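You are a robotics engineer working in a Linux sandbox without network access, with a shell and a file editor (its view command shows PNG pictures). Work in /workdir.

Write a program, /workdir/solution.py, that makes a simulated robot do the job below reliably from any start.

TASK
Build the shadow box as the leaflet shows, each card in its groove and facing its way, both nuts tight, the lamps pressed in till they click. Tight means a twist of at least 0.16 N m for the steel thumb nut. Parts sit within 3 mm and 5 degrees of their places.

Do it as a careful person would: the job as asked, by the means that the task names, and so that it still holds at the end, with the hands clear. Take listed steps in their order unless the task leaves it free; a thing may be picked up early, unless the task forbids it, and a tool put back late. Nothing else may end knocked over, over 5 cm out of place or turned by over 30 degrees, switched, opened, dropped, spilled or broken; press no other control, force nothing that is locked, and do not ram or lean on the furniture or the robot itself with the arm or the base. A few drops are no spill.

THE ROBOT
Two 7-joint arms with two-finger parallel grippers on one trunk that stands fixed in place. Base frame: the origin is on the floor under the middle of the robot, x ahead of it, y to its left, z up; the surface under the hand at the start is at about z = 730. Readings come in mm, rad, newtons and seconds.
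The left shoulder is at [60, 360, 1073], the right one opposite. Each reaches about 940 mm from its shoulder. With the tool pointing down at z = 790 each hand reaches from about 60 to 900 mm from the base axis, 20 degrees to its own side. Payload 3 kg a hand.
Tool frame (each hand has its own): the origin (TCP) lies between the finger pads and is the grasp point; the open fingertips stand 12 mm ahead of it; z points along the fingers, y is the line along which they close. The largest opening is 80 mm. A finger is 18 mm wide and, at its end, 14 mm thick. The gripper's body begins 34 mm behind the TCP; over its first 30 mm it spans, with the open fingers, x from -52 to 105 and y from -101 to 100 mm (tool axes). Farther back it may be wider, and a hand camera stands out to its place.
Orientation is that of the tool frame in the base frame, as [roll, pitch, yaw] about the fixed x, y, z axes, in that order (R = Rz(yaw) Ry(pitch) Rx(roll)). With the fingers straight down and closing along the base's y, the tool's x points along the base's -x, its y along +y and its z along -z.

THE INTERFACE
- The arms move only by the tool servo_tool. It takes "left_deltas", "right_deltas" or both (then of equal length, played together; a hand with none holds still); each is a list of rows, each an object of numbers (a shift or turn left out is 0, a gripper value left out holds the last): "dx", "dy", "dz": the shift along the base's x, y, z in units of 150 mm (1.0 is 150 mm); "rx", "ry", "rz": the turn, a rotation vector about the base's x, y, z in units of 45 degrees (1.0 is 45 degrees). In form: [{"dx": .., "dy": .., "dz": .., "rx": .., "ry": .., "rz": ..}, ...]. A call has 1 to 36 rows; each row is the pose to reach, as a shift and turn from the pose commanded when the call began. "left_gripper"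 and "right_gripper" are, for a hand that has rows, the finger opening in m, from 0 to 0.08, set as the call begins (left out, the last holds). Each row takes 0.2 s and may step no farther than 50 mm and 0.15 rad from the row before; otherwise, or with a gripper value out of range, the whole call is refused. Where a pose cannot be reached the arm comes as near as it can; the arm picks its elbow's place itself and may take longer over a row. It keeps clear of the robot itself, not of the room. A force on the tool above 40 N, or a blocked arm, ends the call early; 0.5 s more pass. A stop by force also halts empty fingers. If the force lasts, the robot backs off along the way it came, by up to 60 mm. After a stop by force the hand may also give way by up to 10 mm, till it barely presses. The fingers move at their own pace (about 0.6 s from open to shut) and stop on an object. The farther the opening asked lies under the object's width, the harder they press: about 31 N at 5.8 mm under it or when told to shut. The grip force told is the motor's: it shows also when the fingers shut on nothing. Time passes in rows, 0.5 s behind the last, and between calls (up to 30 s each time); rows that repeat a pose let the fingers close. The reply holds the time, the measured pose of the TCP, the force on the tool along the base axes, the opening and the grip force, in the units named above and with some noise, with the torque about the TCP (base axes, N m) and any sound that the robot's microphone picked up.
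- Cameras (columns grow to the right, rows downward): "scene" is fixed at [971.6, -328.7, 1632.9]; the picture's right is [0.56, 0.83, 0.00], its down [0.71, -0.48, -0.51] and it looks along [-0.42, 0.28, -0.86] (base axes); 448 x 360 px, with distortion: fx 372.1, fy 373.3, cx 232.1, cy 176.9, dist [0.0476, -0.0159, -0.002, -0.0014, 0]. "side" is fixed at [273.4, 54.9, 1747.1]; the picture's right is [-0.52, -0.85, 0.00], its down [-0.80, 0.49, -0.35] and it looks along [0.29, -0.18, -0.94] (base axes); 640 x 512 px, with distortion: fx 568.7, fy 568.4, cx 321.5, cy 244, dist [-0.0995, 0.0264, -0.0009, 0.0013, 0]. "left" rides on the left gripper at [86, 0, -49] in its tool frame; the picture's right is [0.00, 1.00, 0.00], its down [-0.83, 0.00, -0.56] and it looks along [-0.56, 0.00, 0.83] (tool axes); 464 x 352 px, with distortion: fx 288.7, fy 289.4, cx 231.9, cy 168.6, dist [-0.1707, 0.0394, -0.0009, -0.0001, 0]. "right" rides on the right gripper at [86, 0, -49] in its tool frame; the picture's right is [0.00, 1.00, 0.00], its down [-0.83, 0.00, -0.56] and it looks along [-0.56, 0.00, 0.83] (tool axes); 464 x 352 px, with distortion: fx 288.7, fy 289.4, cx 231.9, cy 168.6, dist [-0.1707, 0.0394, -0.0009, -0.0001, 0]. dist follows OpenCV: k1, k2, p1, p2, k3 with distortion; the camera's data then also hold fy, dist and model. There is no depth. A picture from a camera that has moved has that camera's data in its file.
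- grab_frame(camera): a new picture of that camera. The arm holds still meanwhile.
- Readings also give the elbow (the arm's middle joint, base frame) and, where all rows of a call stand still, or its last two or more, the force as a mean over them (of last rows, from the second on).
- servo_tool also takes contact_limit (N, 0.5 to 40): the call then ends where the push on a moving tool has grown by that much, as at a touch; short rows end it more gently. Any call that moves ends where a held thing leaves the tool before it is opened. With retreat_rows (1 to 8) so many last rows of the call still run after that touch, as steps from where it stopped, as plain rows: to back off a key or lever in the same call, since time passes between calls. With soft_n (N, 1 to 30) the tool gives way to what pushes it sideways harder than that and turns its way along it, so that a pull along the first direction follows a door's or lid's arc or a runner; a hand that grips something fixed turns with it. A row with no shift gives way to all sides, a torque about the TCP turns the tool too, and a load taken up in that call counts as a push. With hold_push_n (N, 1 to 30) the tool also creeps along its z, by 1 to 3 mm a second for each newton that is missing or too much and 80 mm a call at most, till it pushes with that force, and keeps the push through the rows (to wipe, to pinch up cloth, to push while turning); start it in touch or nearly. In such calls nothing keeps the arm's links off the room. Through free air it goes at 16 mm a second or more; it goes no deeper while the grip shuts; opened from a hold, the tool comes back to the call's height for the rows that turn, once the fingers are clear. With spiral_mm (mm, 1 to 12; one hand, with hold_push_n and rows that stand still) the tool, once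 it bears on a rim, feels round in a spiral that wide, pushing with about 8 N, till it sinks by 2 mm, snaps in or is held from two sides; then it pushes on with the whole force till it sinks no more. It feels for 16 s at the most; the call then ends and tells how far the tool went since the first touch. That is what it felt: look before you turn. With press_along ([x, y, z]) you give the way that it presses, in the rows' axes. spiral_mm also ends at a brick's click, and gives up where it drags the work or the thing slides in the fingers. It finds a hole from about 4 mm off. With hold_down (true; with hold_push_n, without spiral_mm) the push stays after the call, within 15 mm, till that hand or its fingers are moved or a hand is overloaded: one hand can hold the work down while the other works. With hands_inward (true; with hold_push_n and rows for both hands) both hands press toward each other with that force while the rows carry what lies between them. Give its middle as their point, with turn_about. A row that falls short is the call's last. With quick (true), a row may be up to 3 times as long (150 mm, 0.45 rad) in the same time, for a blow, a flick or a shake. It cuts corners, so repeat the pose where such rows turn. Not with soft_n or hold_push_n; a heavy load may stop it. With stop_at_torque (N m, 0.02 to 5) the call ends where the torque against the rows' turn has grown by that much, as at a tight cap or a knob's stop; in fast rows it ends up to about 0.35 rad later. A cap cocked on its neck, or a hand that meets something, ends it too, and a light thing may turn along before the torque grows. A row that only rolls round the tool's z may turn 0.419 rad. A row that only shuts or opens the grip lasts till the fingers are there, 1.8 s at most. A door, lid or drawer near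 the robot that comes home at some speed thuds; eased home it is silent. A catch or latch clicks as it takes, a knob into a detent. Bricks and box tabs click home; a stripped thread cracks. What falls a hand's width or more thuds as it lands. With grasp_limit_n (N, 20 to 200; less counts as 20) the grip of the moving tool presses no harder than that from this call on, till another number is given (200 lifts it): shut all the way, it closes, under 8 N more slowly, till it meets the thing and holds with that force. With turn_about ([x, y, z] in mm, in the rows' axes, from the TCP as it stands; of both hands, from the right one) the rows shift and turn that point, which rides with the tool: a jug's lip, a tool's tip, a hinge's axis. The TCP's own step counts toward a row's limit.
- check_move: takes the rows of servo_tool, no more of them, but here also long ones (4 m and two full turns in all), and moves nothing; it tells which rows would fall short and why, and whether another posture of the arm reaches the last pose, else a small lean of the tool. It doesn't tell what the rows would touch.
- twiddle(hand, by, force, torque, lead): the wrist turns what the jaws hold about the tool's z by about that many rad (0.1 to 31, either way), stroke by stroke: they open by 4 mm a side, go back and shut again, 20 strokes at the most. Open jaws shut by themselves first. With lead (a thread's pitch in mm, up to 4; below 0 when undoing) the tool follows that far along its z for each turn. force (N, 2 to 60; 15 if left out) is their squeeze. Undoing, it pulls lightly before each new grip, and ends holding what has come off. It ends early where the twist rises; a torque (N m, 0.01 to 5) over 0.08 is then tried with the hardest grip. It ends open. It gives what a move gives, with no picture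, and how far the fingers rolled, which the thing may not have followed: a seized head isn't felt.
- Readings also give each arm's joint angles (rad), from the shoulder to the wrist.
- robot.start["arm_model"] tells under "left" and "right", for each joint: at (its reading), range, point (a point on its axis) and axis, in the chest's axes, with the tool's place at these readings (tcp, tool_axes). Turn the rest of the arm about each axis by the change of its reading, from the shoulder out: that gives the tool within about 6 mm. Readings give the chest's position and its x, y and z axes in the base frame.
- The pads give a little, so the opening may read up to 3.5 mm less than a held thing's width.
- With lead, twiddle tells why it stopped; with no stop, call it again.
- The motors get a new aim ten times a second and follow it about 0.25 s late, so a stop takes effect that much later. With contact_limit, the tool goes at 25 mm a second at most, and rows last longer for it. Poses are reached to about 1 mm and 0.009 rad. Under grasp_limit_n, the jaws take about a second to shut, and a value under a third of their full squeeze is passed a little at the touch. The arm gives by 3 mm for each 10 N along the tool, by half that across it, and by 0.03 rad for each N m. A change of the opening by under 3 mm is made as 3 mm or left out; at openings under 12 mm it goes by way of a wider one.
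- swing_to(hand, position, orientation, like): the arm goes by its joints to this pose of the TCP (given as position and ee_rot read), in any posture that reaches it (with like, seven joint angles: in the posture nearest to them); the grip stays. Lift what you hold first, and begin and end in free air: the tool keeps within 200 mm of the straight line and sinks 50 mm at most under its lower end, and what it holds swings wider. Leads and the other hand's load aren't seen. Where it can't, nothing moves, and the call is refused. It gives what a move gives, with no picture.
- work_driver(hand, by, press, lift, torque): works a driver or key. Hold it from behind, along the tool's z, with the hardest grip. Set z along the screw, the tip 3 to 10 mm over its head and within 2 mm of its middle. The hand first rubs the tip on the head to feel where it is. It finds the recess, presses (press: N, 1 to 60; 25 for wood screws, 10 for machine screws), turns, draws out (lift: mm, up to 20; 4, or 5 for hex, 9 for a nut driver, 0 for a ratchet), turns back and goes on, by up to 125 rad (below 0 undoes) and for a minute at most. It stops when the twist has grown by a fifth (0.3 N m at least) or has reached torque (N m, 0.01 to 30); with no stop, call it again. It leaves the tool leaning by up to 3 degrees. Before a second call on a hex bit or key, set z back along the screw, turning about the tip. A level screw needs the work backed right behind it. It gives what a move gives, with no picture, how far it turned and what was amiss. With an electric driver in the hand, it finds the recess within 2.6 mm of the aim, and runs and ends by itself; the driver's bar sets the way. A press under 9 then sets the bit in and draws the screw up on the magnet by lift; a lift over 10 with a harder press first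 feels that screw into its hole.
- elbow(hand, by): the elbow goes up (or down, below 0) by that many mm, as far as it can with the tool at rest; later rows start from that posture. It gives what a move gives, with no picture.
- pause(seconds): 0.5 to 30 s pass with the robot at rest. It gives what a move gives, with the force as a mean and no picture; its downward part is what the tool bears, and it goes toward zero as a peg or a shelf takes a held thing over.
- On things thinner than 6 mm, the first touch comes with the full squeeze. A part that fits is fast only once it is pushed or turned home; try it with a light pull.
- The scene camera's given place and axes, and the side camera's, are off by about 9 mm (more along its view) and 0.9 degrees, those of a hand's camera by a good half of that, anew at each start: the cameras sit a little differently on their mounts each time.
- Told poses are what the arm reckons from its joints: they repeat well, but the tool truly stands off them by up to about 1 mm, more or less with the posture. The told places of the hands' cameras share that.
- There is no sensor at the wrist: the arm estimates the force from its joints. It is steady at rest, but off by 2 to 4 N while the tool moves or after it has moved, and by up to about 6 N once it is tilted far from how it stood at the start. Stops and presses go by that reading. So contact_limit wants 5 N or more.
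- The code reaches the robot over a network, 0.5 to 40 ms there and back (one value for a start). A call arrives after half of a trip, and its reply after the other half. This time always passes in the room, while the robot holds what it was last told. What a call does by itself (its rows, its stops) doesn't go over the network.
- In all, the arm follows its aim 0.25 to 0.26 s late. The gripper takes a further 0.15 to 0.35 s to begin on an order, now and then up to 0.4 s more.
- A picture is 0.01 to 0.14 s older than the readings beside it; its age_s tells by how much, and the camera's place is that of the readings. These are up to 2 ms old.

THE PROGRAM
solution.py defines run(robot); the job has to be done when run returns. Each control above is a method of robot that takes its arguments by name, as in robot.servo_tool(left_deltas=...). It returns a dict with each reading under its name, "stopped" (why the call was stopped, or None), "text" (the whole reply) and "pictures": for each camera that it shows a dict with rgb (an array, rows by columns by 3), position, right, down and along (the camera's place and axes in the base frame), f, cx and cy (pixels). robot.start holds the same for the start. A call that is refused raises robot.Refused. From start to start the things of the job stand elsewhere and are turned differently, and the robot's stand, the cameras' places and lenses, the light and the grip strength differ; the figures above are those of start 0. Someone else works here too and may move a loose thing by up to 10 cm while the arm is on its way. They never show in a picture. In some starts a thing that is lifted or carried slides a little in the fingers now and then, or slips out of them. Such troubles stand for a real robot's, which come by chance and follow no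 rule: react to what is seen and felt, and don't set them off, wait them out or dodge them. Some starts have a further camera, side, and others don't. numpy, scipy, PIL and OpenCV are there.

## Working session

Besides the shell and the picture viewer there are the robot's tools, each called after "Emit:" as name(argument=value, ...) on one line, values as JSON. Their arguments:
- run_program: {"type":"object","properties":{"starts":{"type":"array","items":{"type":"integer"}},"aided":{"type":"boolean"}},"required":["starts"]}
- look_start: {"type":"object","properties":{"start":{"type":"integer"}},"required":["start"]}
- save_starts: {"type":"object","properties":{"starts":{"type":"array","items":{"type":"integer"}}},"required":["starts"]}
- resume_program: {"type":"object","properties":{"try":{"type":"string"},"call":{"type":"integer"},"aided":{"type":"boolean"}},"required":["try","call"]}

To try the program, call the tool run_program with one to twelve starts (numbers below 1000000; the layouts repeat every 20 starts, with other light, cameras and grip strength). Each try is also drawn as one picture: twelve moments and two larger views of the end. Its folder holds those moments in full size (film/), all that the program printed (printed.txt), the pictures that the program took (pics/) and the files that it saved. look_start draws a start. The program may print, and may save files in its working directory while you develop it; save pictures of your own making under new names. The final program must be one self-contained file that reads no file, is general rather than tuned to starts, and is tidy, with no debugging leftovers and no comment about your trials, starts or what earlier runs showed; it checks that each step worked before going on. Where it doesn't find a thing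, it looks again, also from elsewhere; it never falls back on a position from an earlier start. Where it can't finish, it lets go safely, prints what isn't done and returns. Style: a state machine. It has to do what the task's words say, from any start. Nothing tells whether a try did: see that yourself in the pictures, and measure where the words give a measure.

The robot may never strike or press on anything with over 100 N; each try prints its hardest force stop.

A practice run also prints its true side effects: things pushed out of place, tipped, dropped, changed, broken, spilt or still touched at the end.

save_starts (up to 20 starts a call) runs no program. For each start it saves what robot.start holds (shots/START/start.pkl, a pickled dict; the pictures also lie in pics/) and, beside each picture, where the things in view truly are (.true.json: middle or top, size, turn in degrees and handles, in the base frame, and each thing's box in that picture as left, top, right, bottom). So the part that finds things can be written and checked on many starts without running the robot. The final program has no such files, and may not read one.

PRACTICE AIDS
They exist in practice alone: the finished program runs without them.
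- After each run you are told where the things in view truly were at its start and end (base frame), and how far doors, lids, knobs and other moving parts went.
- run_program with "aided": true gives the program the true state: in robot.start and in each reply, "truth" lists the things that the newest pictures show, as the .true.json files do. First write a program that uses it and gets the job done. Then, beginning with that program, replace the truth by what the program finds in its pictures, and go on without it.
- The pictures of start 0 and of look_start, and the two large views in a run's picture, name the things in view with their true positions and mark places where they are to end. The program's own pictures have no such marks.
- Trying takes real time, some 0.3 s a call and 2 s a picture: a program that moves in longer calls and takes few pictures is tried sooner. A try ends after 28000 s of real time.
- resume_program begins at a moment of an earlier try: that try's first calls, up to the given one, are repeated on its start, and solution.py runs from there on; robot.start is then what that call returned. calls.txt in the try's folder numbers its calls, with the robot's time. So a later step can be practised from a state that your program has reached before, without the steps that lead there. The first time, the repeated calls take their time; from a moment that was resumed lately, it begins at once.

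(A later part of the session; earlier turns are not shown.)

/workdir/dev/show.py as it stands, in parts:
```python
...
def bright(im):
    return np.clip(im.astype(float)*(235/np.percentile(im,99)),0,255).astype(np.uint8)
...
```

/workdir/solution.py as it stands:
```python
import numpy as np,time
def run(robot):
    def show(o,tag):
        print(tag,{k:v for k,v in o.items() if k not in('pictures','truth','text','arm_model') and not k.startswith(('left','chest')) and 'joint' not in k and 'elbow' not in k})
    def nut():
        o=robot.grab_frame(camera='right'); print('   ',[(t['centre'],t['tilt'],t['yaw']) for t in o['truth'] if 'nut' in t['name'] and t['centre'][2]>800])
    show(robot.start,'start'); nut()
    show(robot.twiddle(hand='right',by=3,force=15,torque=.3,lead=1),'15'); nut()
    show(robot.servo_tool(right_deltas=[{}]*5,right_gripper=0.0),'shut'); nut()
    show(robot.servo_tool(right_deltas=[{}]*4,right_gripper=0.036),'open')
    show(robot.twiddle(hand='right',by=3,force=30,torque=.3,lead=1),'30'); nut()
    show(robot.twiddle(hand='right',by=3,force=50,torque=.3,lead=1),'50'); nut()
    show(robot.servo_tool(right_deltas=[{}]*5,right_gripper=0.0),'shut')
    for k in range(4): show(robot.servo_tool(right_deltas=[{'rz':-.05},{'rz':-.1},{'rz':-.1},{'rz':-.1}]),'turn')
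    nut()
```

```bash
cd /workdir; sed -n 300,560p src/g_job.py; cat tmp/v9.py; cat dev/watch.py dev/spy.py dev/res.py
```

```text
        if stroke is None:
            raise Trouble(f'there is no room to push the {self.part.kind} out')
        self.pick_card(arm, min((self.cards[name] for name in GROOVES if name in self.to_do), key=lambda card: card.x))
        self.go(arm, raised(stroke[0], 25))
        if arm.touch(stroke[0], 7, 5):
            raise Trouble('the card came down on something')
        for pose in stroke[1:]:
            if arm.touch(pose, 9, 5):
                break
        arm.move(shifted(arm.goal, vec(0, 4, 0)))
        self.set_down(self.held.at(raised(self.held.pose, 6)))
        return self.survey

    # ------------------------------------------------------------ cards

    def look_at_card(self, arm, bar):
        """Views of an upright card from a little before its top bar, with both its ends clear of the fingers."""
        aside = -15 if arm is self.left else 15
        return self.look_round(arm, [(bar + vec(-before, aside, 7), 200, 90, 26) for before in CARD_VIEWS])

    def is_in_rack(self, arm, card):
        return card.find_in_slot(self.look_at_card(arm, vec(card.x, card.y, BAR_IN_RACK)))

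    def pick_card(self, arm, card):
        if card.handled and not self.is_in_rack(arm, card):
            raise Trouble('the card is not in its slot')
        card.handled = True
        self.take(card_grasp(arm, card))

    def take_card(self):
        card = self.cards[self.to_do[0]]

        def fitness(arm):
            pose = card_grasp(arm, card).pose
            return min(arm.ease(pose, at_height(pose, CARD_LEVEL)), 0.3) + 0.1 * (arm is self.at_work)

        self.pick_card(max(self.arms, key=fitness), card)
        return self.insert_card

    def insert_card(self):
        arm = self.held.arm
        at_rim = self.case.pose_outward(vec(GROOVES[self.to_do[0]], 0, RIM + CARD_GRIP, *self.held.pose[3:]))
        self.go(arm, raised(at_rim, 11))
        self.lower(raised(at_rim, -15), 1.5 * attitude(at_rim)[:, 0], 4, 2.5)
        if arm.blocked(at_height(arm.goal, RIM + LOW_GRIP), 7, 5):
            raise Trouble('the card sticks in its groove')
        self.check_hold()
        self.lift_clear(14)
        return self.check_card

    def check_card(self):
        """Looks whether the card stands in its groove, or else in its slot; the hands take turns at this."""
        arm, name = self.arms[((self.at_work is self.left) + min(self.count('card'), 1)) % 2], self.to_do[0]
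        bar = self.case.outward([GROOVES[name], 0, BAR_IN_GROOVE])
        if self.cards[name].shows(self.look_at_card(arm, bar), *bar):
            self.done()
            return self.measure_case if self.to_do[0] == 'lid' else self.choose
        if not self.is_in_rack(arm, self.cards[name]):
            raise Trouble(f'the {name} shows neither in its groove nor in its slot')
        return self.measure_case

    # ------------------------------------------------------------ lid

    def aim_at_lid(self):
        """Looks at the lid from close by and returns a grasp on its handle."""
        if self.lid is None:
            raise Trouble('the lid is not in sight')
        views = self.look(self.right, self.lid.origin, 230, 45, 34)
        lid, agreeing = fit_lid(views[0], self.lid, 5) if views else (None, 0)
        if agreeing < 3:
            raise Trouble('the lid is not where it was')
        self.lid = lid
        choices = [(lid_grasp(self.right, lid, 90), 0), (lid_grasp(self.right, lid, -90), 1)]
        grasp = best_grasp(choices, self.solids(lid))
        if grasp is None:
            raise Trouble('there is no room to take the lid')
        return grasp

    def pick_lid(self, grasp):
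        """Lifts the lid if its stud hole shows that the fingers hold the middle of the handle."""
        self.grip(grasp)
        if not fit_lid(self.right.picture(), self.lid, 3)[1]:
            self.lift_clear()
            raise Trouble('the lid does not lie in the hand as planned')
        self.lift()

    def take_lid(self):
        self.pick_lid(self.aim_at_lid())
        return self.place_lid

    def place_lid(self):
        arm = self.right
        seated = lid_grasp(arm, self.case.moved(0, 0, LID_TOP, 0), self.held.pose[3] - self.lid.yaw).pose
        self.go(arm, raised(seated, 29))
        arm.touch(raised(seated, -4))
        if arm.pose[2] > seated[2] + 8:
            arm.press(10, spiral_mm=4)
            arm.touch(at_height(arm.goal, seated[2] - 4))
        self.check_hold()
        if arm.pose[2] > seated[2] + 8:
            raise Trouble('the lid does not go over the studs')
        self.lift_clear()
        return self.check_lid

    def check_lid(self):
        """Feels for the handle: the lid may lie flat on the case, too high on the studs or not there at all."""
        top = self.feel_top((-5, 0), HANDLE_TOP)
        self.lift_clear()
        if top is None:
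            return self.measure_case
        if top > HANDLE_TOP + 3:
            self.lid = self.case.moved(0, 0, top - HANDLE_TOP + LID_TOP, 0)
            return self.take_lid
        self.lid = None
        self.done()
        return self.read_sockets

    def read_sockets(self):
        """Takes the case's place from the open lamp holes in its lid."""
        holes = np.array([(*at, 5) for name, at in SOCKETS.items() if name in self.to_do])
        lid = self.case.moved(0, 0, LID_TOP, 0)
        views = self.look(self.right, lid.outward([50, 0, 0]), 170, 45 + 45 * (self.count('sockets') % 4), 34)
        lid, agreeing = fit_lid(views[0], lid, 5, holes) if views else (None, 0)
        if agreeing < len(holes):
            raise Trouble('the lamp holes are not in sight')
        self.case = Frame(*lid.origin[:2], 0, lid.yaw)
        return self.choose

    # ------------------------------------------------------------ nuts and lamps

    def pick_part(self, part, grasp):
        self.part = part
        self.parts.remove(part)
        try:
            self.take(grasp)
        except Trouble:
            self.failed_grasps.append(grasp.pose)
            raise
        self.failed_grasps.clear()

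    def take_part(self):
        """Takes a part of the kind that is next, or else one that is in its way."""
        if self.count('take') > 12:
            return self.finish
        kind = self.to_do[0].split()[1]
        wanted = [part for part in self.parts if part.kind == kind]
        in_the_way = [part for part in self.parts if part.kind != kind
                      and any(np.linalg.norm(part.at - other.at) < 130 for other in wanted)]
        for part in wanted + in_the_way:
            if plan_grasp(self.arms, part, self.solids(part))[0]:
                self.look_closely(part)
                grasp, working = plan_grasp(self.arms, part, self.solids(part), self.failed_grasps)
                if grasp:
                    self.pick_part(part, grasp)
                    if not working or part.kind != kind or grasp.arm is self.left:
                        return self.move_part
                    return self.start_nut if kind == 'nut' else self.insert_lamp
        self.failed_grasps.clear()
        raise Trouble(f'no {kind} can be taken')

    def move_part(self):
        release, part = plan_set_down(self.held, self.part, self.right, self.solids())
        if release is None:
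            raise Trouble(f'there is no free place for the {self.part.kind}')
        self.set_down(release)
        self.parts.insert(0, part)
        return self.take_part

    def start_nut(self):
        """Sets the nut on the stud's tip, feeling for it where need be, and leaves the fingers round it."""
        arm, on_tip = self.right, self.over_case(STUDS[self.to_do[0]], STUD_TOP + LOW_GRIP)
        self.go(arm, raised(on_tip, 10))
        arm.touch(raised(on_tip, -9), 6, 2)
        sank = arm.pose[2] > on_tip[2] - 4 and 'sank' in (arm.press(8, spiral_mm=4) or '')
        self.check_hold()
        if arm.pose[2] > on_tip[2] + (2 if sank else -4):
            raise Trouble('the nut does not go onto the stud')
        arm.set_grip(self.held.opening)
        self.held = None
        arm.move(raised(on_tip, -5), step=3)
        return self.tighten_nut

    def check_stud(self):
        """Feels whether there is a nut on the stud."""
        arm, stud = self.right, STUDS[self.to_do[0]]
        top = self.feel_top(stud, NUT_TOP) or NUT_TOP
        arm.move(self.over_case(stud, top + 16))
        arm.set_grip(37)
        width = 0 if arm.blocked(self.over_case(stud, top + 3)) else arm.set_grip(0)
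        arm.set_grip(37)
        if width > 20:
            return self.tighten_nut
        self.lift_clear()
        return self.survey

    def tighten_nut(self):
        arm, stud = self.right, STUDS[self.to_do[0]]
        for _ in range(5):
            if arm.goal[2] < NUT_TOP + 3:
                arm.move(at_height(arm.goal, NUT_TOP + 4))
            stopped = arm.twiddle(by=31, force=15, torque=NUT_TORQUE, lead=1)
            if stopped:
                break
        if 'torque asked for' not in (stopped or ''):
            raise Trouble(f'the nut does not get tight: {stopped}')
        self.lift_clear()
        top = self.feel_top(stud, NUT_TOP)
        if top is None or top > NUT_TOP + 2.5:
            raise Trouble('the nut does not lie on the lid')
        self.done()
        return self.read_sockets

    def insert_lamp(self):
        arm, socket = self.right, self.case.outward([*SOCKETS[self.to_do[0]], LID_TOP])
        entry = plan_lamp_entry(self.held, self.part, socket, self.solids())
        if entry is None:
            raise Trouble('there is no room to put the lamp in')
        self.go(arm, raised(entry.pose, 22))
        self.check_hold()
        arm.sounds = ''
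        arm.touch(entry.pose, 7, 2)
        if arm.pose[2] > entry.pose[2] + 6:
            arm.press(8, spiral_mm=5, press_along=[0, 0, -1])
        if arm.pose[2] > entry.pose[2] + 6:
            raise Trouble('the lamp does not go into its hole')
        self.lift_clear()
        return self.press_lamp

    def press_lamp(self):
        """Presses the lamp in with shut fingers. Where no click is heard, its height over the lid has to tell."""
        arm, socket = self.right, SOCKETS[self.to_do[0]]
        if self.feel_top(socket, LAMP_TOP) is None:
            self.lift_clear()
            return self.survey
        arm.press(LAMP_PUSH, rows=15)
        if 'snap' not in arm.sounds:
            arm.touch(raised(arm.goal, -3), 6, 0.5)
        self.lift_clear()
        if 'snap' not in arm.sounds:
            lamp, lid = self.feel_top(socket, LAMP_TOP), self.feel_top((40, 0), LID_TOP)
            if lamp is None or lid is None or lamp - lid > LAMP_TOP - LID_TOP + 0.5:
                raise Trouble('the lamp does not click home')
        self.done()
        return self.read_sockets if self.to_do else self.finish


def run(robot):
    job = Job(robot)
    job.run(job.find_case)
import os; os.environ['OMP_NUM_THREADS']='1'; os.environ['OPENBLAS_NUM_THREADS']='1'
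exec(open('/workdir/dev/off.py').read())
cv2.setNumThreads(1)
import time
C=[(638,-55),(488,-55),(438,-5),(538,-55),(538,-5),(538,45),(488,-5),(538,-5),(438,95),(538,45),(488,-55),(488,-105),(538,-5),(538,-5),(488,-55),(588,95),(488,-55),(488,-5),(488,-55),(588,-5)]
def fit(V,fr,d):
    f,e,sh=fit_edges(V,case_edges(),fr,vec(0,0,d,0,0,0),vec(10,10,5,3,5,5,8,8,8,8),(20,12,6,3,2,2))
    n=0
    for v in V:
        p,nr,seen=measure_edges(v,case_edges(),2,False); n+=(np.abs((v.project(p)*nr).sum(1)-seen)<1).sum()
    return f,e,sh,n/len(V)
for run in sorted(glob.glob('/workdir/runs/031_*')+glob.glob('/workdir/runs/022_*'))[int(sys.argv[1])::2]:
    run=run.split('/')[-1]; P=pics(run); c=vec(*C[int(run[-3:])%20])
    for cam in('left','right'):
        N=[n for n in sorted(P) if P[n]['cam']==cam]; N=N[:11] if cam=='right' else [n for n in N if n<min(k for k in P if P[k]['cam']=='right')][-14:-3]
        V=[View(P[n],80) for n in N]; rough,_=find_board(V); t=time.time(); o=[]
        for d in(-12,0,12):
            f,e,sh,n=fit(V,rough,d); o.append(f"{np.linalg.norm(f.origin[:2]-c):4.1f} z{e[2]:5.1f} s{sh:.2f} n{n:4.1f}")
        print(run[-3:],cam[0],f'{np.linalg.norm(rough.origin[:2]-c):4.1f}',' | '.join(o),f'{time.time()-t:.0f}s',flush=True)
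# logs every state, tags pictures, stores the job's state for resuming
def _wrap(name):
    f=getattr(Job,name)
    def g(self):
        r=self.robot; r.tag=name+'_'+(self.to_do[0].replace(' ','') if self.to_do else '')
        r.states.append(dict(n=r.n,state=name,blob=_dump(self)))
        r.log.write(f"{r.n} t{r.last['clock']:.0f} real{time.time()-T0:.0f} {name} {self.to_do[:1]}\n"); r.log.flush()
        return f(self)
    g.__name__=name; setattr(Job,name,g)
def _dump(j):
    F=lambda f: None if f is None else [*f.origin.tolist(),float(f.yaw)]
    P=lambda p: None if p is None else [p.kind,p.at.tolist(),float(p.yaw)]
    h=j.held
    return dict(arms=[(F(a.frame),a.mount_error.tolist()) for a in j.arms],to_do=list(j.to_do),cards={k:(float(c.x),c.tint.tolist(),float(c.y),c.handled) for k,c in (j.cards or {}).items()},
        parts=[P(p) for p in j.parts],lid=F(j.lid),case=F(j.case),at=j.at_work and j.at_work.side,part=P(j.part),
        held=h and [h.arm.side,h.pose.tolist(),h.width,h.opening,h.level,h.overlap])
def _card(x,t,y=215.,h=True):
    c=Card(x,vec(*t)); c.y,c.handled=y,h; return c
def _load(j,b):
    F=lambda f: None if f is None else Frame(*f)
    P=lambda p: None if p is None else Part(p[0],vec(*p[1]),p[2])
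    for a,(f,e) in zip(j.arms,b['arms']): a.frame,a.mount_error=F(f),vec(*e)
    j.to_do=b['to_do']; j.cards={k:_card(*v) for k,v in b['cards'].items()}; j.parts=[P(p) for p in b['parts']]
    j.lid,j.case,j.part=F(b['lid']),F(b['case']),P(b['part']); j.at_work=b['at'] and getattr(j,b['at'])
    h=b['held']; j.held=h and Grasp(getattr(j,h[0]),vec(*h[1]),*h[2:])
import inspect,time
T0=time.time()
for _n,_f in list(vars(Job).items()):
    if inspect.isfunction(_f) and list(inspect.signature(_f).parameters)==['self'] and _n not in('run','park','holding','check_hold','done','solids_on_board','aim_at_lid','choose','lift'): _wrap(_n)
RESUME=None
LOG=[]
def note(*a): LOG[0].write('   > '+' '.join(str(x) for x in a)+'\n'); LOG[0].flush()
_ft=Job.feel_top
def _feel(self,at,e):
    t=_ft(self,at,e); note('top',at,e,t and round(t,2)); return t
Job.feel_top=_feel
_sh=Card.shows
def _shows(self,v,x,y,z):
    note('tint',round(x),round(y,1),z,np.round(tint_gap(band_tints(v,x,y,z),self.tint).astype(float),2).tolist()); return _sh(self,v,x,y,z)
Card.shows=_shows
_tk=Job.grip
def _take(self,g):
    note('take',g.arm.side,g.pose,'w',g.width,'o',g.opening,'room',round(g.room(self.solids(self.lid if g.width==16 else None)),1)); return _tk(self,g)
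Job.grip=_take
_sd=Job.set_down
def _down(self,g):
    note('down',g.pose); return _sd(self,g)
Job.set_down=_down
_fp=find_parts
def find_parts(v,s):
    P=_fp(v,s); note('parts',len(v),[(p.kind,*np.round(p.at[:2],1).tolist(),round(p.yaw),round(float(p.score),2)) for p in P]); return P
_fe=fit_edges
def fit_edges(*a):
    f,e,sh=_fe(*a); note('edges',f.origin,round(f.yaw,2),e,round(sh,2)); return f,e,sh
_fb=find_board
def find_board(*a):
    f,sc=_fb(*a); note('board',f.origin,f.yaw,round(float(sc),2)); return f,sc
_mc=match_cards
def match_cards(v):
    c=_mc(v)
    if c:
        t=np.array([k.tint for k in c.values()]); note('cards',[float(k.x) for k in c.values()]==[109,1,-107,-35,73,-143,-71,37],np.round((t[7]-t[6]).astype(float),2).tolist(),np.round(tint_gap(np.array(list(CARD_TINTS.values())),t-t.mean(0)),2).max())
    return c
_rc=Job.recover
def _rec(self,state):
    import sys; note('TROUBLE',state.__name__,sys.exc_info()[1]); return _rc(self,state)
Job.recover=_rec
Job.done=lambda self: self.to_do.pop(0)
def go(robot):
    robot.states=[]; robot.log=open('states.txt','w'); LOG.append(robot.log); j=Job(robot); j.first=j.find_case
    try:
        if RESUME:
            robot.n=RESUME['n']; _load(j,RESUME['blob']); j.first=getattr(j,RESUME['state'])
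        j.run(j.first)
    finally: pickle.dump(robot.states,open('states.pkl','wb'))

# ---------------------------------------------------------------- practice only
import pickle
np.set_printoptions(precision=1,suppress=True,linewidth=170)
class Spy:
    def __init__(s,r):
        s.r=r; s.start=r.start; s.Refused=r.Refused; s.last=r.start; s.n=0; s.things={}; s.shots=[]; s.tag=''; s.note(r.start)
    def note(s,o):
        if 'clock' in o: s.last=o
        seen={}
        for t in o.get('truth') or []: seen.setdefault(t['name'],[]).append(t)
        for n,ts in seen.items():
            old=s.things.get(n,[])
            if ('nut' in n or 'lamp' in n) and len(ts)==1 and old:
                far=max(old,key=lambda t:np.linalg.norm(np.array(t['centre'])-ts[0]['centre']))
                if np.linalg.norm(np.array(far['centre'])-ts[0]['centre'])>15: ts=ts+[far]
            s.things[n]=ts
    def find(s,name): return [t for n,ts in s.things.items() if name in n for t in ts]
    def save(s): pickle.dump(s.shots,open('shots.pkl','wb'))
    def __getattr__(s,k):
        if k=='log': raise AttributeError(k)
        f=getattr(s.r,k)
        def g(**a):
            o=f(**a); s.n+=1; s.note(o)
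            if k=='grab_frame': s.shots.append(dict(name=s.tag,n=s.n,cam=a['camera'],pic=o['pictures'][a['camera']],truth=o.get('truth'),read={k:v for k,v in s.last.items() if k not in('pictures','truth')}))
            if k!='grab_frame' and hasattr(s,'log'):
                h='left' if 'left_deltas' in a or a.get('hand')=='left' else 'right'
                s.log.write(f"      {s.n} {k[:5]} {h[0]} t{o['clock']} {o[h+'_position']} w{o[h+'_width']} F{o[h+'_contact_force']} {o.get('heard') or ''} {o['stopped'] or ''}\n")
            if o.get('heard'): print('HEARD',s.n,o['clock'],o['heard'])
            return o
        return g
def st(arm,tag=''):
    print(tag,'#',arm.robot.n,'t',arm.reply['clock'],arm.pose,'F',arm.read('contact_force'),'T',np.round(arm.read('torque'),3).tolist(),'w',arm.width,'g',arm.read('grip_force'),'|',arm.reply['stopped'])
def snap(arm,tag,cam=None):
    arm.robot.tag=tag; return arm.robot.grab_frame(camera=cam or arm.side)
def tell(robot,frame,name):
    print('   ',name,[(frame.inward(t['centre']),t['tilt'],t['yaw']) for t in robot.find(name)])
def run(robot):
    robot=Spy(robot)
    try: go(robot)
    finally: robot.save()
# res.py RUN N : builds solution.py that resumes at the state that began after call N
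import sys,pickle,glob,os
run=glob.glob(f'/workdir/runs/{sys.argv[1]}*')[0]
s=[s for s in pickle.load(open(run+'/states.pkl','rb')) if s['n']==int(sys.argv[2])][-1]
if len(sys.argv)>3: s['state']=sys.argv[3]
open('/workdir/tmp/resume.py','w').write('RESUME='+repr(s).replace('np.float64','float')+'\n')
os.system('/workdir/mk.sh dev/spy.py dev/watch.py tmp/resume.py'); print(run,s['n'],s['state'],s['blob']['to_do'][:1])
```

```bash
cd /workdir; cp src/g_job.py tmp/g_job_v6.py; ./mk.sh; ls runs | tail -20; ls runs/031_start270; sed -n 80,110p runs/031_start270/calls.txt | cut -c1-260; cat runs/031_start270/printed.txt | cut -c1-200 | head -30; cat dev/off.py dev/pics.py
```

```text
1620 solution.py
026_start411
026_start415
026_start419
027_start201
028_start411
029_start201
030_start408
031_start260
031_start261
031_start262
031_start263
031_start264
031_start265
031_start266
031_start267
031_start268
031_start269
031_start270
031_start271
032_start267
calls.txt
film
film.png
pics
printed.txt
solution.py
80 124.2 s servo_tool
81 124.3 s grab_frame
82 125.4 s servo_tool
83 125.5 s grab_frame
84 126.6 s servo_tool
85 126.7 s grab_frame
86 129.8 s servo_tool
87 131.5 s servo_tool
88 133.3 s servo_tool
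89 134.4 s servo_tool
90 135.5 s servo_tool
91 137.8 s servo_tool
92 139.5 s servo_tool
93 142.2 s servo_tool
94 142.3 s grab_frame
95 143.6 s servo_tool
96 143.6 s grab_frame
97 144.8 s servo_tool
98 144.8 s grab_frame
99 146.8 s servo_tool
100 146.8 s grab_frame
101 148.1 s servo_tool
102 148.1 s grab_frame
103 149.3 s servo_tool
104 149.3 s grab_frame
105 154.5 s servo_tool
106 158.4 s servo_tool
107 158.4 s grab_frame
108 159.6 s servo_tool
109 159.6 s grab_frame
110 160.8 s servo_tool
The blue card is in place.
insert_card: the right arm stopped: stopped in row 9 (right hand): the held thing left the tool; the commanded pose is now the measured one
check_card: the gold card shows neither in its groove nor in its slot
check_card: the gold card shows neither in its groove nor in its slot
check_card: the gold card shows neither in its groove nor in its slot
check_card: the gold card shows neither in its groove nor in its slot
check_card: the gold card shows neither in its groove nor in its slot
check_card: the gold card shows neither in its groove nor in its slot
check_card: the gold card shows neither in its groove nor in its slot
check_card: the gold card shows neither in its groove nor in its slot
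check_card: the gold card shows neither in its groove nor in its slot
Not done: gold card, grey card, teal card, green card, red card, white card, pane, lid, right nut, left nut, left lamp, right lamp
import sys,json,glob,cv2,numpy as np
sys.path.insert(0,'/workdir')
exec(''.join(open(f).read() for f in sorted(glob.glob('/workdir/src/*.py'))))
np.set_printoptions(precision=1,suppress=True,linewidth=170)
def pics(run):
    out={}
    for f in sorted(glob.glob(glob.glob(f'/workdir/runs/{run}*')[0]+'/pics/*.png')):
        n,cam=f.split('/')[-1][:-4].split('_')
        if int(n)==0: continue
        d=json.load(open(f[:-4]+'.json')); d['rgb']=cv2.imread(f)[:,:,::-1].copy(); d['cam']=cam; out[int(n)]=d
    return out
# pics.py RUN cols scale name...
import sys,cv2,numpy as np,glob
sys.path.insert(0,'dev'); from show import sheet,bright
run=glob.glob(f'runs/{sys.argv[1]}*')[0]; sc=float(sys.argv[3]); ims=[]
for n in sys.argv[4:]:
    f=glob.glob(f'{run}/pics/{int(n):03d}_*.png')[0]
    im=cv2.resize(bright(cv2.imread(f)[:,:,::-1]),None,fx=sc,fy=sc,interpolation=cv2.INTER_CUBIC)
    cv2.putText(im,f.split('/')[-1],(4,14),0,0.5,(255,255,0),1); ims.append(im)
sheet(ims,int(sys.argv[2]),'tmp/a.png')
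```

```bash
cd /workdir; python3 dev/pics.py 031_start270 3 1 113 114 115 116 117 118 119 120 121; ls runs/031_start270/pics | sed -n 30,60p | tr '\n' ' '
```

```text
030_left.png 032_left.json 032_left.png 035_left.json 035_left.png 037_left.json 037_left.png 040_left.json 040_left.png 042_left.json 042_left.png 047_right.json 047_right.png 050_right.json 050_right.png 052_right.json 052_right.png 054_right.json 054_right.png 057_right.json 057_right.png 059_right.json 059_right.png 061_right.json 061_right.png 064_right.json 064_right.png 066_right.json 066_right.png 069_right.json 069_right.png Traceback (most recent call last):
  File "/workdir/dev/pics.py", line 6, in <module>
    f=glob.glob(f'{run}/pics/{int(n):03d}_*.png')[0]
      ~~~~~~~~~~~~~~~~~~~~~~~~~~~~~~~~~~~~~~~~~~~^^^
IndexError: list index out of range
```

```bash
cd /workdir; ls runs/031_start270/pics/*.png | sed -n 36,70p | xargs -n1 basename | tr '\n' ' '; N=$(ls runs/031_start270/pics/*.png | xargs -n1 basename | cut -c1-3 | awk '$1>=113' | head -9 | sed 's/^0*//'); python3 dev/pics.py 031_start270 3 1 $N
```

```text
083_right.png 098_right.png 100_right.png 102_right.png 113_right.png 115_right.png 117_right.png 120_right.png 122_right.png 124_right.png 128_left.png 130_left.png 132_left.png 134_left.png 136_left.png 139_left.png 142_right.png 145_right.png 147_right.png 149_right.png 151_right.png 153_right.png 157_left.png 159_left.png 161_left.png 163_left.png 165_left.png 168_left.png 171_right.png 173_right.png 176_right.png 178_right.png 180_right.png 182_right.png 186_left.png 
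```

View /workdir/tmp/a.png

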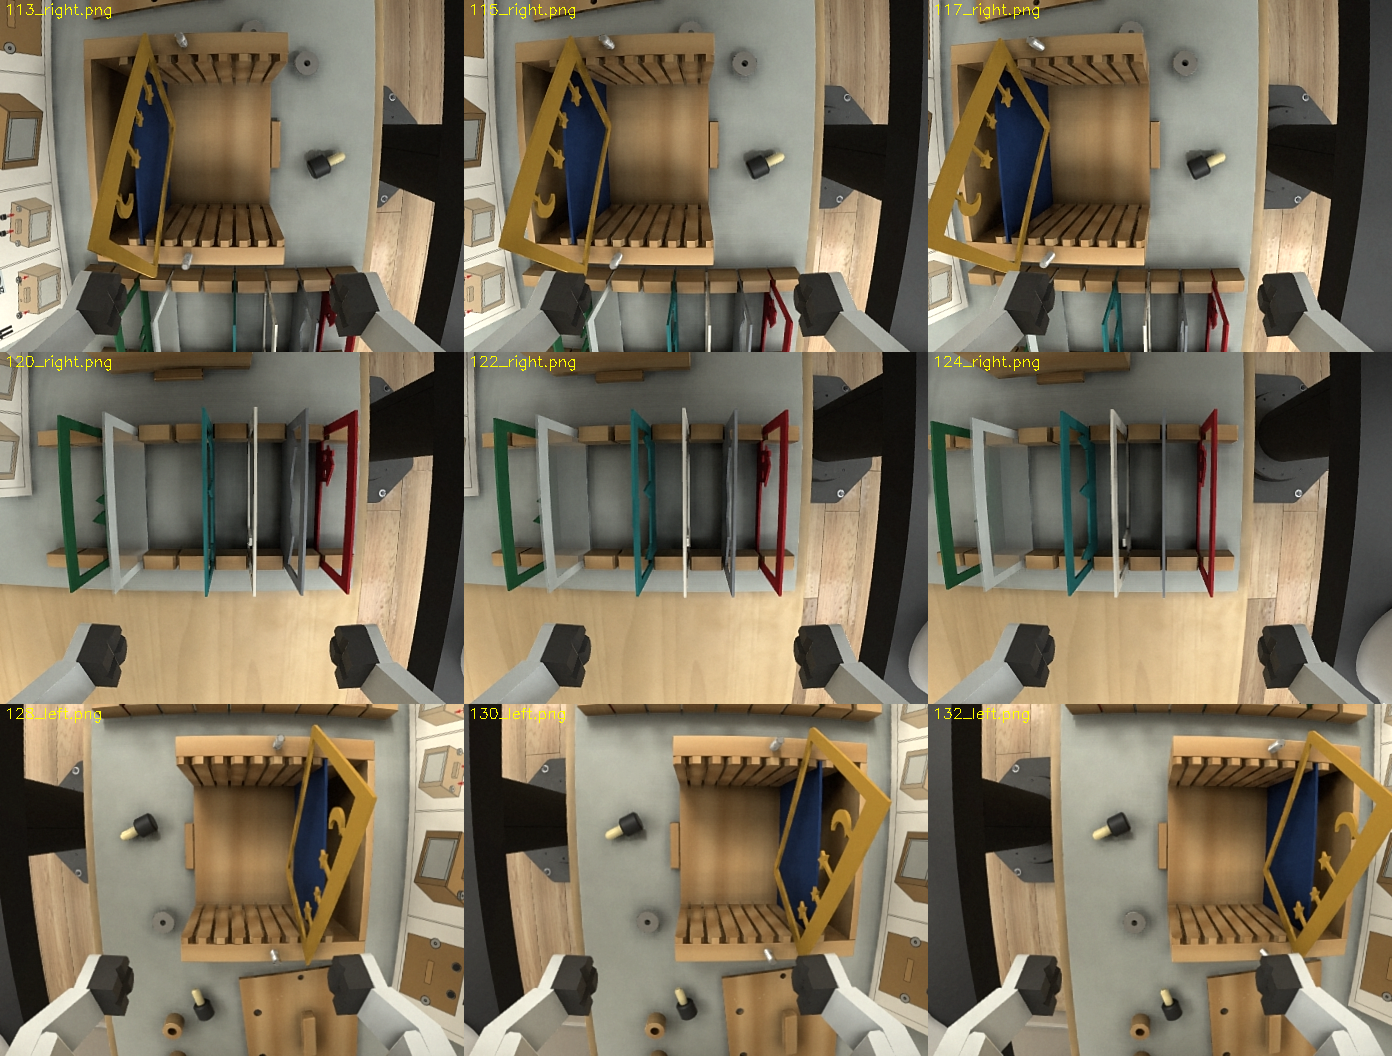

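```bash
cd /workdir; for d in runs/01[4-9]_* runs/02[0-9]_* runs/031_*; do n=$(wc -l < $d/calls.txt); s=$(grep -n -E "left the tool|slid to|fingers stand" $d/printed.txt | cut -c1-95 | tr '\n' '|'); e=$(tail -1 $d/printed.txt | cut -c1-40); echo "$(basename $d) calls=$n  $e :: $s"; done | cut -c1-420
```

```text
014_start19 calls=379  The shadow box is built. :: 17:take_lid: the right arm stopped: stopped in row 3 (right hand): the held thing left the tool|18:take_lid: the right arm stopped: stopped in row 3 (right hand): the held thing left the tool|19:take_lid: the fingers stand 0.0 mm apart on a thing of 16 mm|
015_start0 calls=75  Not done: blue card, gold card, grey car :: 
015_start13 calls=173  Not done: blue card, gold card, grey car :: 
015_start15 calls=86  Not done: blue card, gold card, grey car :: 
015_start17 calls=73  Not done: blue card, gold card, grey car :: 
015_start5 calls=85  Not done: blue card, gold card, grey car :: 
015_start6 calls=84  Not done: blue card, gold card, grey car :: 
016_start100 calls=401  Not done: red card, white card, pane, li :: 
016_start101 calls=355  The shadow box is built. :: 
016_start102 calls=309  The shadow box is built. :: 1:take_part: the fingers stand 0.0 mm apart on a thing of 25 mm|
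016_start104 calls=320  The shadow box is built. :: 1:take_part: the fingers stand 0.0 mm apart on a thing of 25 mm|
016_start105 calls=361  The shadow box is built. :: 3:take_part: the fingers stand 0.0 mm apart on a thing of 22 mm|
016_start106 calls=363  The shadow box is built. :: 
016_start110 calls=326  The shadow box is built. :: 
016_start111 calls=367  The shadow box is built. :: 2:take_part: the fingers stand 0.0 mm apart on a thing of 22 mm|
016_start113 calls=575  Not done: red card, white card, pane, li :: 1:take_card: the left arm stopped: stopped in row 3 (left hand): the held thing left the tool; |3:take_card: the left arm stopped: stopped in row 3 (left hand): the held thing left the tool; |16:letting go: the right arm stopped: stopped in row 9 (right hand): the held thing left the to|
016_start114 calls=323  The shadow box is built. :: 2:take_part: the fingers stand 0.0 mm apart on a thing of 22 mm|
016_start116 calls=351  The shadow box is built. :: 
016_start118 calls=492  Not done: left nut, left lamp, right lam :: 
017_start113 calls=373  Not done: red card, white card, pane, li :: 
018_start100 calls=322  The shadow box is built. :: 
018_start103 calls=295  The shadow box is built. :: 
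018_start107 calls=307  The shadow box is built. :: 
018_start108 calls=306  The shadow box is built. :: 
018_start109 calls=340  The shadow box is built. :: 
018_start112 calls=316  The shadow box is built. :: 1:take_part: the fingers stand 0.0 mm apart on a thing of 25 mm|
018_start113 calls=428  The shadow box is built. :: 1:rake: the right arm stopped: stopped in row 3 (right hand): the held thing left the tool; the|
018_start115 calls=357  The shadow box is built. :: 
018_start117 calls=363  The shadow box is built. :: 1:take_part: the fingers stand 0.0 mm apart on a thing of 25 mm|
018_start118 calls=358  The shadow box is built. :: 
018_start119 calls=300  The shadow box is built. :: 
018_start126 calls=363  The shadow box is built. :: 
019_start127 calls=360  HEARD 349 604.6 thud :: 
019_start128 calls=356  HEARD 345 596.8 thud :: 
019_start132 calls=354  HEARD 342 572.9 thud :: 2:T 1 the fingers stand 0.0 mm apart on a thing of 25 mm|
019_start139 calls=355  HEARD 344 594.7 thud :: 1:T 0 the fingers stand 0.0 mm apart on a thing of 25 mm|
020_start200 calls=327  The shadow box is built. :: 
020_start201 calls=371  The shadow box is built. :: 1:take_card: the right arm stopped: stopped in row 4 (right hand): the held thing left the tool|8:take_card: the right arm stopped: stopped in row 3 (right hand): the held thing left the tool|
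020_start202 calls=311  The shadow box is built. :: 
020_start203 calls=307  The shadow box is built. :: 
020_start204 calls=308  The shadow box is built. :: 
020_start205 calls=379  The shadow box is built. :: 
020_start206 calls=434  The shadow box is built. :: 
020_start207 calls=328  The shadow box is built. :: 9:take_lid: the fingers stand 0.0 mm apart on a thing of 16 mm|
020_start208 calls=340  The shadow box is built. :: 2:take_card: the left arm stopped: stopped in row 3 (left hand): the held thing left the tool; |12:take_part: the fingers stand 0.0 mm apart on a thing of 25 mm|
020_start209 calls=330  The shadow box is built. :: 12:take_part: the fingers stand 0.0 mm apart on a thing of 22 mm|
020_start210 calls=355  The shadow box is built. :: 10:take_part: the right arm stopped: stopped in row 3 (right hand): the held thing left the too|
020_start211 calls=362  The shadow box is built. :: 
021_start132 calls=291   :: 
021_start135 calls=274   :: 
021_start139 calls=299   :: 
022_start212 calls=330  The shadow box is built. :: 13:take_part: the fingers stand 0.0 mm apart on a thing of 22 mm|
022_start213 calls=334  The shadow box is built. :: 
022_start214 calls=339  The shadow box is built. :: 13:take_part: the fingers stand 0.0 mm apart on a thing of 22 mm|
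022_start215 calls=596  Not done: white card, pane, lid, right n :: 5:take_card: the left arm stopped: stopped in row 3 (left hand): the held thing left the tool; |17:letting go: the left arm stopped: stopped in row 6 (left hand): the held thing left the tool|18:take_card: the fingers stand 0.0 mm apart on a thing of 2 mm|
022_start216 calls=342  The shadow box is built. :: 
022_start217 calls=353  The shadow box is built. :: 
022_start218 calls=364  The shadow box is built. :: 
022_start219 calls=317  The shadow box is built. :: 9:take_lid: the fingers stand 0.0 mm apart on a thing of 16 mm|
022_start220 calls=357  The shadow box is built. :: 12:take_part: the fingers stand 0.0 mm apart on a thing of 22 mm|
022_start225 calls=354  The shadow box is built. :: 
022_start226 calls=308  The shadow box is built. :: 
022_start231 calls=520  Not done: lid, right nut, left nut, left :: 
023_start215 calls=261   :: 
024_start200 calls=149   :: 
024_start203 calls=148   :: 
024_start207 calls=149   :: 
024_start212 calls=148   :: 
024_start215 calls=150   :: 
024_start231 calls=148   :: 
025_start113 calls=461  Not done: left nut, left lamp, right lam :: 1:take_lid: the right arm stopped: stopped in row 3 (right hand): the held thing left the tool;|3:take_part: the right arm stopped: stopped in row 4 (right hand): the held thing left the tool|
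025_start201 calls=406  The shadow box is built. :: 1:take_card: the fingers stand 0.6 mm apart on a thing of 2 mm|4:start_nut: the right arm stopped: stopped in row 6 (right hand): the held thing left the tool|
025_start208 calls=365  The shadow box is built. :: 
025_start215 calls=562  The shadow box is built. :: 1:insert_card: the left arm stopped: stopped in row 6 (left hand): the held thing left the tool|3:take_card: the left arm stopped: stopped in row 3 (left hand): the held thing left the tool; |10:take_part: the fingers stand 0.0 mm apart on a thing of 22 mm|
025_start231 calls=370  The shadow box is built. :: 
025_start240 calls=359  The shadow box is built. :: 
025_start251 calls=387  The shadow box is built. :: 1:take_part: the fingers stand 0.0 mm apart on a thing of 25 mm|
025_start253 calls=349  The shadow box is built. :: 
025_start255 calls=380  The shadow box is built. :: 
025_start257 calls=377  The shadow box is built. :: 
026_start400 calls=707  Not done: right nut, left nut, left lamp :: 1:take_card: the right arm stopped: stopped in row 3 (right hand): the held thing left the tool|
026_start402 calls=665  Not done: right nut, left nut, left lamp :: 1:take_card: the right arm stopped: stopped in row 3 (right hand): the held thing left the tool|
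026_start408 calls=503  Not done: red card, white card, pane, li :: 1:take_card: the right arm stopped: stopped in row 3 (right hand): the held thing left the tool|
026_start411 calls=781  Not done: right nut, left nut, left lamp :: 
026_start415 calls=696  Not done: right nut, left nut, left lamp :: 
026_start419 calls=704  Not done: right nut, left nut, left lamp :: 1:take_card: the right arm stopped: stopped in row 3 (right hand): the held thing left the tool|2:take_card: the left arm stopped: stopped in row 3 (left hand): the held thing left the tool; |
027_start201 calls=114  chest axes: [[1.0, 0.0, 0.0], [0.0, 1.0, :: 
028_start411 calls=474  chest axes: [[1.0, 0.0, 0.0], [0.0, 1.0, :: 
029_start201 calls=401  The shadow box is built. :: 1:take_card: what is held has slid to the fingertips|
031_start260 calls=378  The shadow box is built. :: 
031_start261 calls=367  The shadow box is built. :: 
031_start262 calls=375  The shadow box is built. :: 11:take_part: the fingers stand 0.0 mm apart on a thing of 25 mm|
031_start263 calls=379  The shadow box is built. :: 3:take_card: the right arm stopped: stopped in row 3 (right hand): the held thing left the tool|
031_start264 calls=364  The shadow box is built. :: 
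031_start265 calls=701  Not done: red card, white card, pane, li :: 
031_start266 calls=386  The shadow box is built. :: 13:take_part: the fingers stand 0.0 mm apart on a thing of 22 mm|
031_start267 calls=411  Not done: right nut, left nut, left lamp :: 10:take_part: the right arm stopped: stopped in row 4 (right hand): the held thing left the too|
031_start268 calls=437  The shadow box is built. :: 1:take_card: the left arm stopped: stopped in row 3 (left hand): the held thing left the tool; |11:take_part: the fingers stand 0.0 mm apart on a thing of 25 mm|
031_start269 calls=357  The shadow box is built. :: 
031_start270 calls=209  Not done: gold card, grey card, teal car :: 2:insert_card: the right arm stopped: stopped in row 9 (right hand): the held thing left the to|
031_start271 calls=402  The shadow box is built. :: 
```

```bash
cd /workdir; ls runs/032_start267/pics/*.png | xargs -n1 basename | tail -12 | tr '\n' ' '; python3 - <<'E'
import cv2,sys,numpy as np
sys.path.insert(0,'dev'); from show import bright
a=bright(cv2.imread('runs/032_start267/pics/332_right.png')[:,:,::-1]); b=bright(cv2.imread('runs/031_start267/pics/298_right.png')[:,:,::-1])
im=np.hstack([cv2.resize(x,None,fx=2,fy=2,interpolation=cv2.INTER_CUBIC) for x in (a,b)])
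cv2.imwrite('tmp/a.png',im[:,:,::-1])
E
cat runs/032_start267/printed.txt | cut -c1-220 | tail -30
```

```text
316_right.png 318_right.png 320_right.png 324_right.png 326_right.png 332_right.png start {'stopped': None, 'clock': 622.5, 'right_position': [537.6, -82.7, 874.2], 'right_ee_rot': [-3.136, -0.024, 1.284], 'right_contact_force': [-2.1, 0.3, -0.2], 'right_mean force': [-2.33, 0.52, -0.62], 'right_torque'
    [([537.0, -82.0, 862.0], 180, -128.0)]
15 {'stopped': None, 'clock': 645.4, 'right_position': [538.1, -81.2, 873.8], 'right_ee_rot': [-3.136, -0.021, 1.422], 'right_contact_force': [-0.9, -0.4, -1.1], 'right_mean force': [-0.9, -0.34, -1.09], 'right_torque': 
    [([538.0, -82.0, 862.0], 180, 59.0)]
shut {'stopped': None, 'clock': 647.4, 'right_position': [538.1, -81.2, 873.8], 'right_ee_rot': [-3.136, -0.021, 1.422], 'right_contact_force': [-0.8, -0.4, -1.1], 'right_mean force': [-0.82, -0.36, -1.03], 'right_torque
    [([538.0, -82.0, 862.0], 180, 59.0)]
open {'stopped': None, 'clock': 649.1, 'right_position': [538.1, -81.2, 873.8], 'right_ee_rot': [-3.136, -0.021, 1.422], 'right_contact_force': [-0.8, -0.4, -1.1], 'right_mean force': [-0.86, -0.38, -1.1], 'right_torque'
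30 {'stopped': None, 'clock': 671.9, 'right_position': [537.4, -81.9, 873.6], 'right_ee_rot': [-3.138, -0.015, 1.556], 'right_contact_force': [-4.2, 0.6, 0.0], 'right_mean force': [-3.56, 0.66, -0.4], 'right_torque': [-0
    [([537.0, -81.0, 862.0], 180, -114.0)]
50 {'stopped': None, 'clock': 696.2, 'right_position': [537.3, -81.8, 873.3], 'right_ee_rot': [-3.14, -0.016, 1.691], 'right_contact_force': [-0.6, 1.7, -2.9], 'right_mean force': [-0.93, 1.65, -2.55], 'right_torque': [-
    [([538.0, -82.0, 862.0], 180, 73.0)]
shut {'stopped': None, 'clock': 698.2, 'right_position': [537.4, -81.8, 873.3], 'right_ee_rot': [-3.14, -0.016, 1.691], 'right_contact_force': [-0.8, 1.3, -2.5], 'right_mean force': [-0.68, 1.36, -2.59], 'right_torque': 
turn {'stopped': None, 'clock': 699.5, 'right_position': [537.4, -81.9, 873.3], 'right_ee_rot': [-3.138, -0.016, 1.618], 'right_contact_force': [-2.2, 0.5, -0.7], 'right_mean force': [-2.37, 0.92, -0.57], 'right_torque':
turn {'stopped': None, 'clock': 700.8, 'right_position': [537.5, -81.9, 873.3], 'right_ee_rot': [-3.138, -0.016, 1.538], 'right_contact_force': [-1.7, 0.3, 0.2], 'right_mean force': [-1.78, 0.56, 0.15], 'right_torque': [
turn {'stopped': None, 'clock': 702.1, 'right_position': [537.5, -81.8, 873.3], 'right_ee_rot': [-3.138, -0.016, 1.456], 'right_contact_force': [-2.3, 1.8, -0.4], 'right_mean force': [-2.3, 1.6, -0.22], 'right_torque': [
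turn {'stopped': None, 'clock': 703.5, 'right_position': [537.6, -81.9, 873.3], 'right_ee_rot': [-3.138, -0.015, 1.379], 'right_contact_force': [-2.7, -0.6, 0.2], 'right_mean force': [-2.68, -0.5, -0.02], 'right_torque':
    [([537.0, -82.0, 863.0], 180, 55.0)]
```

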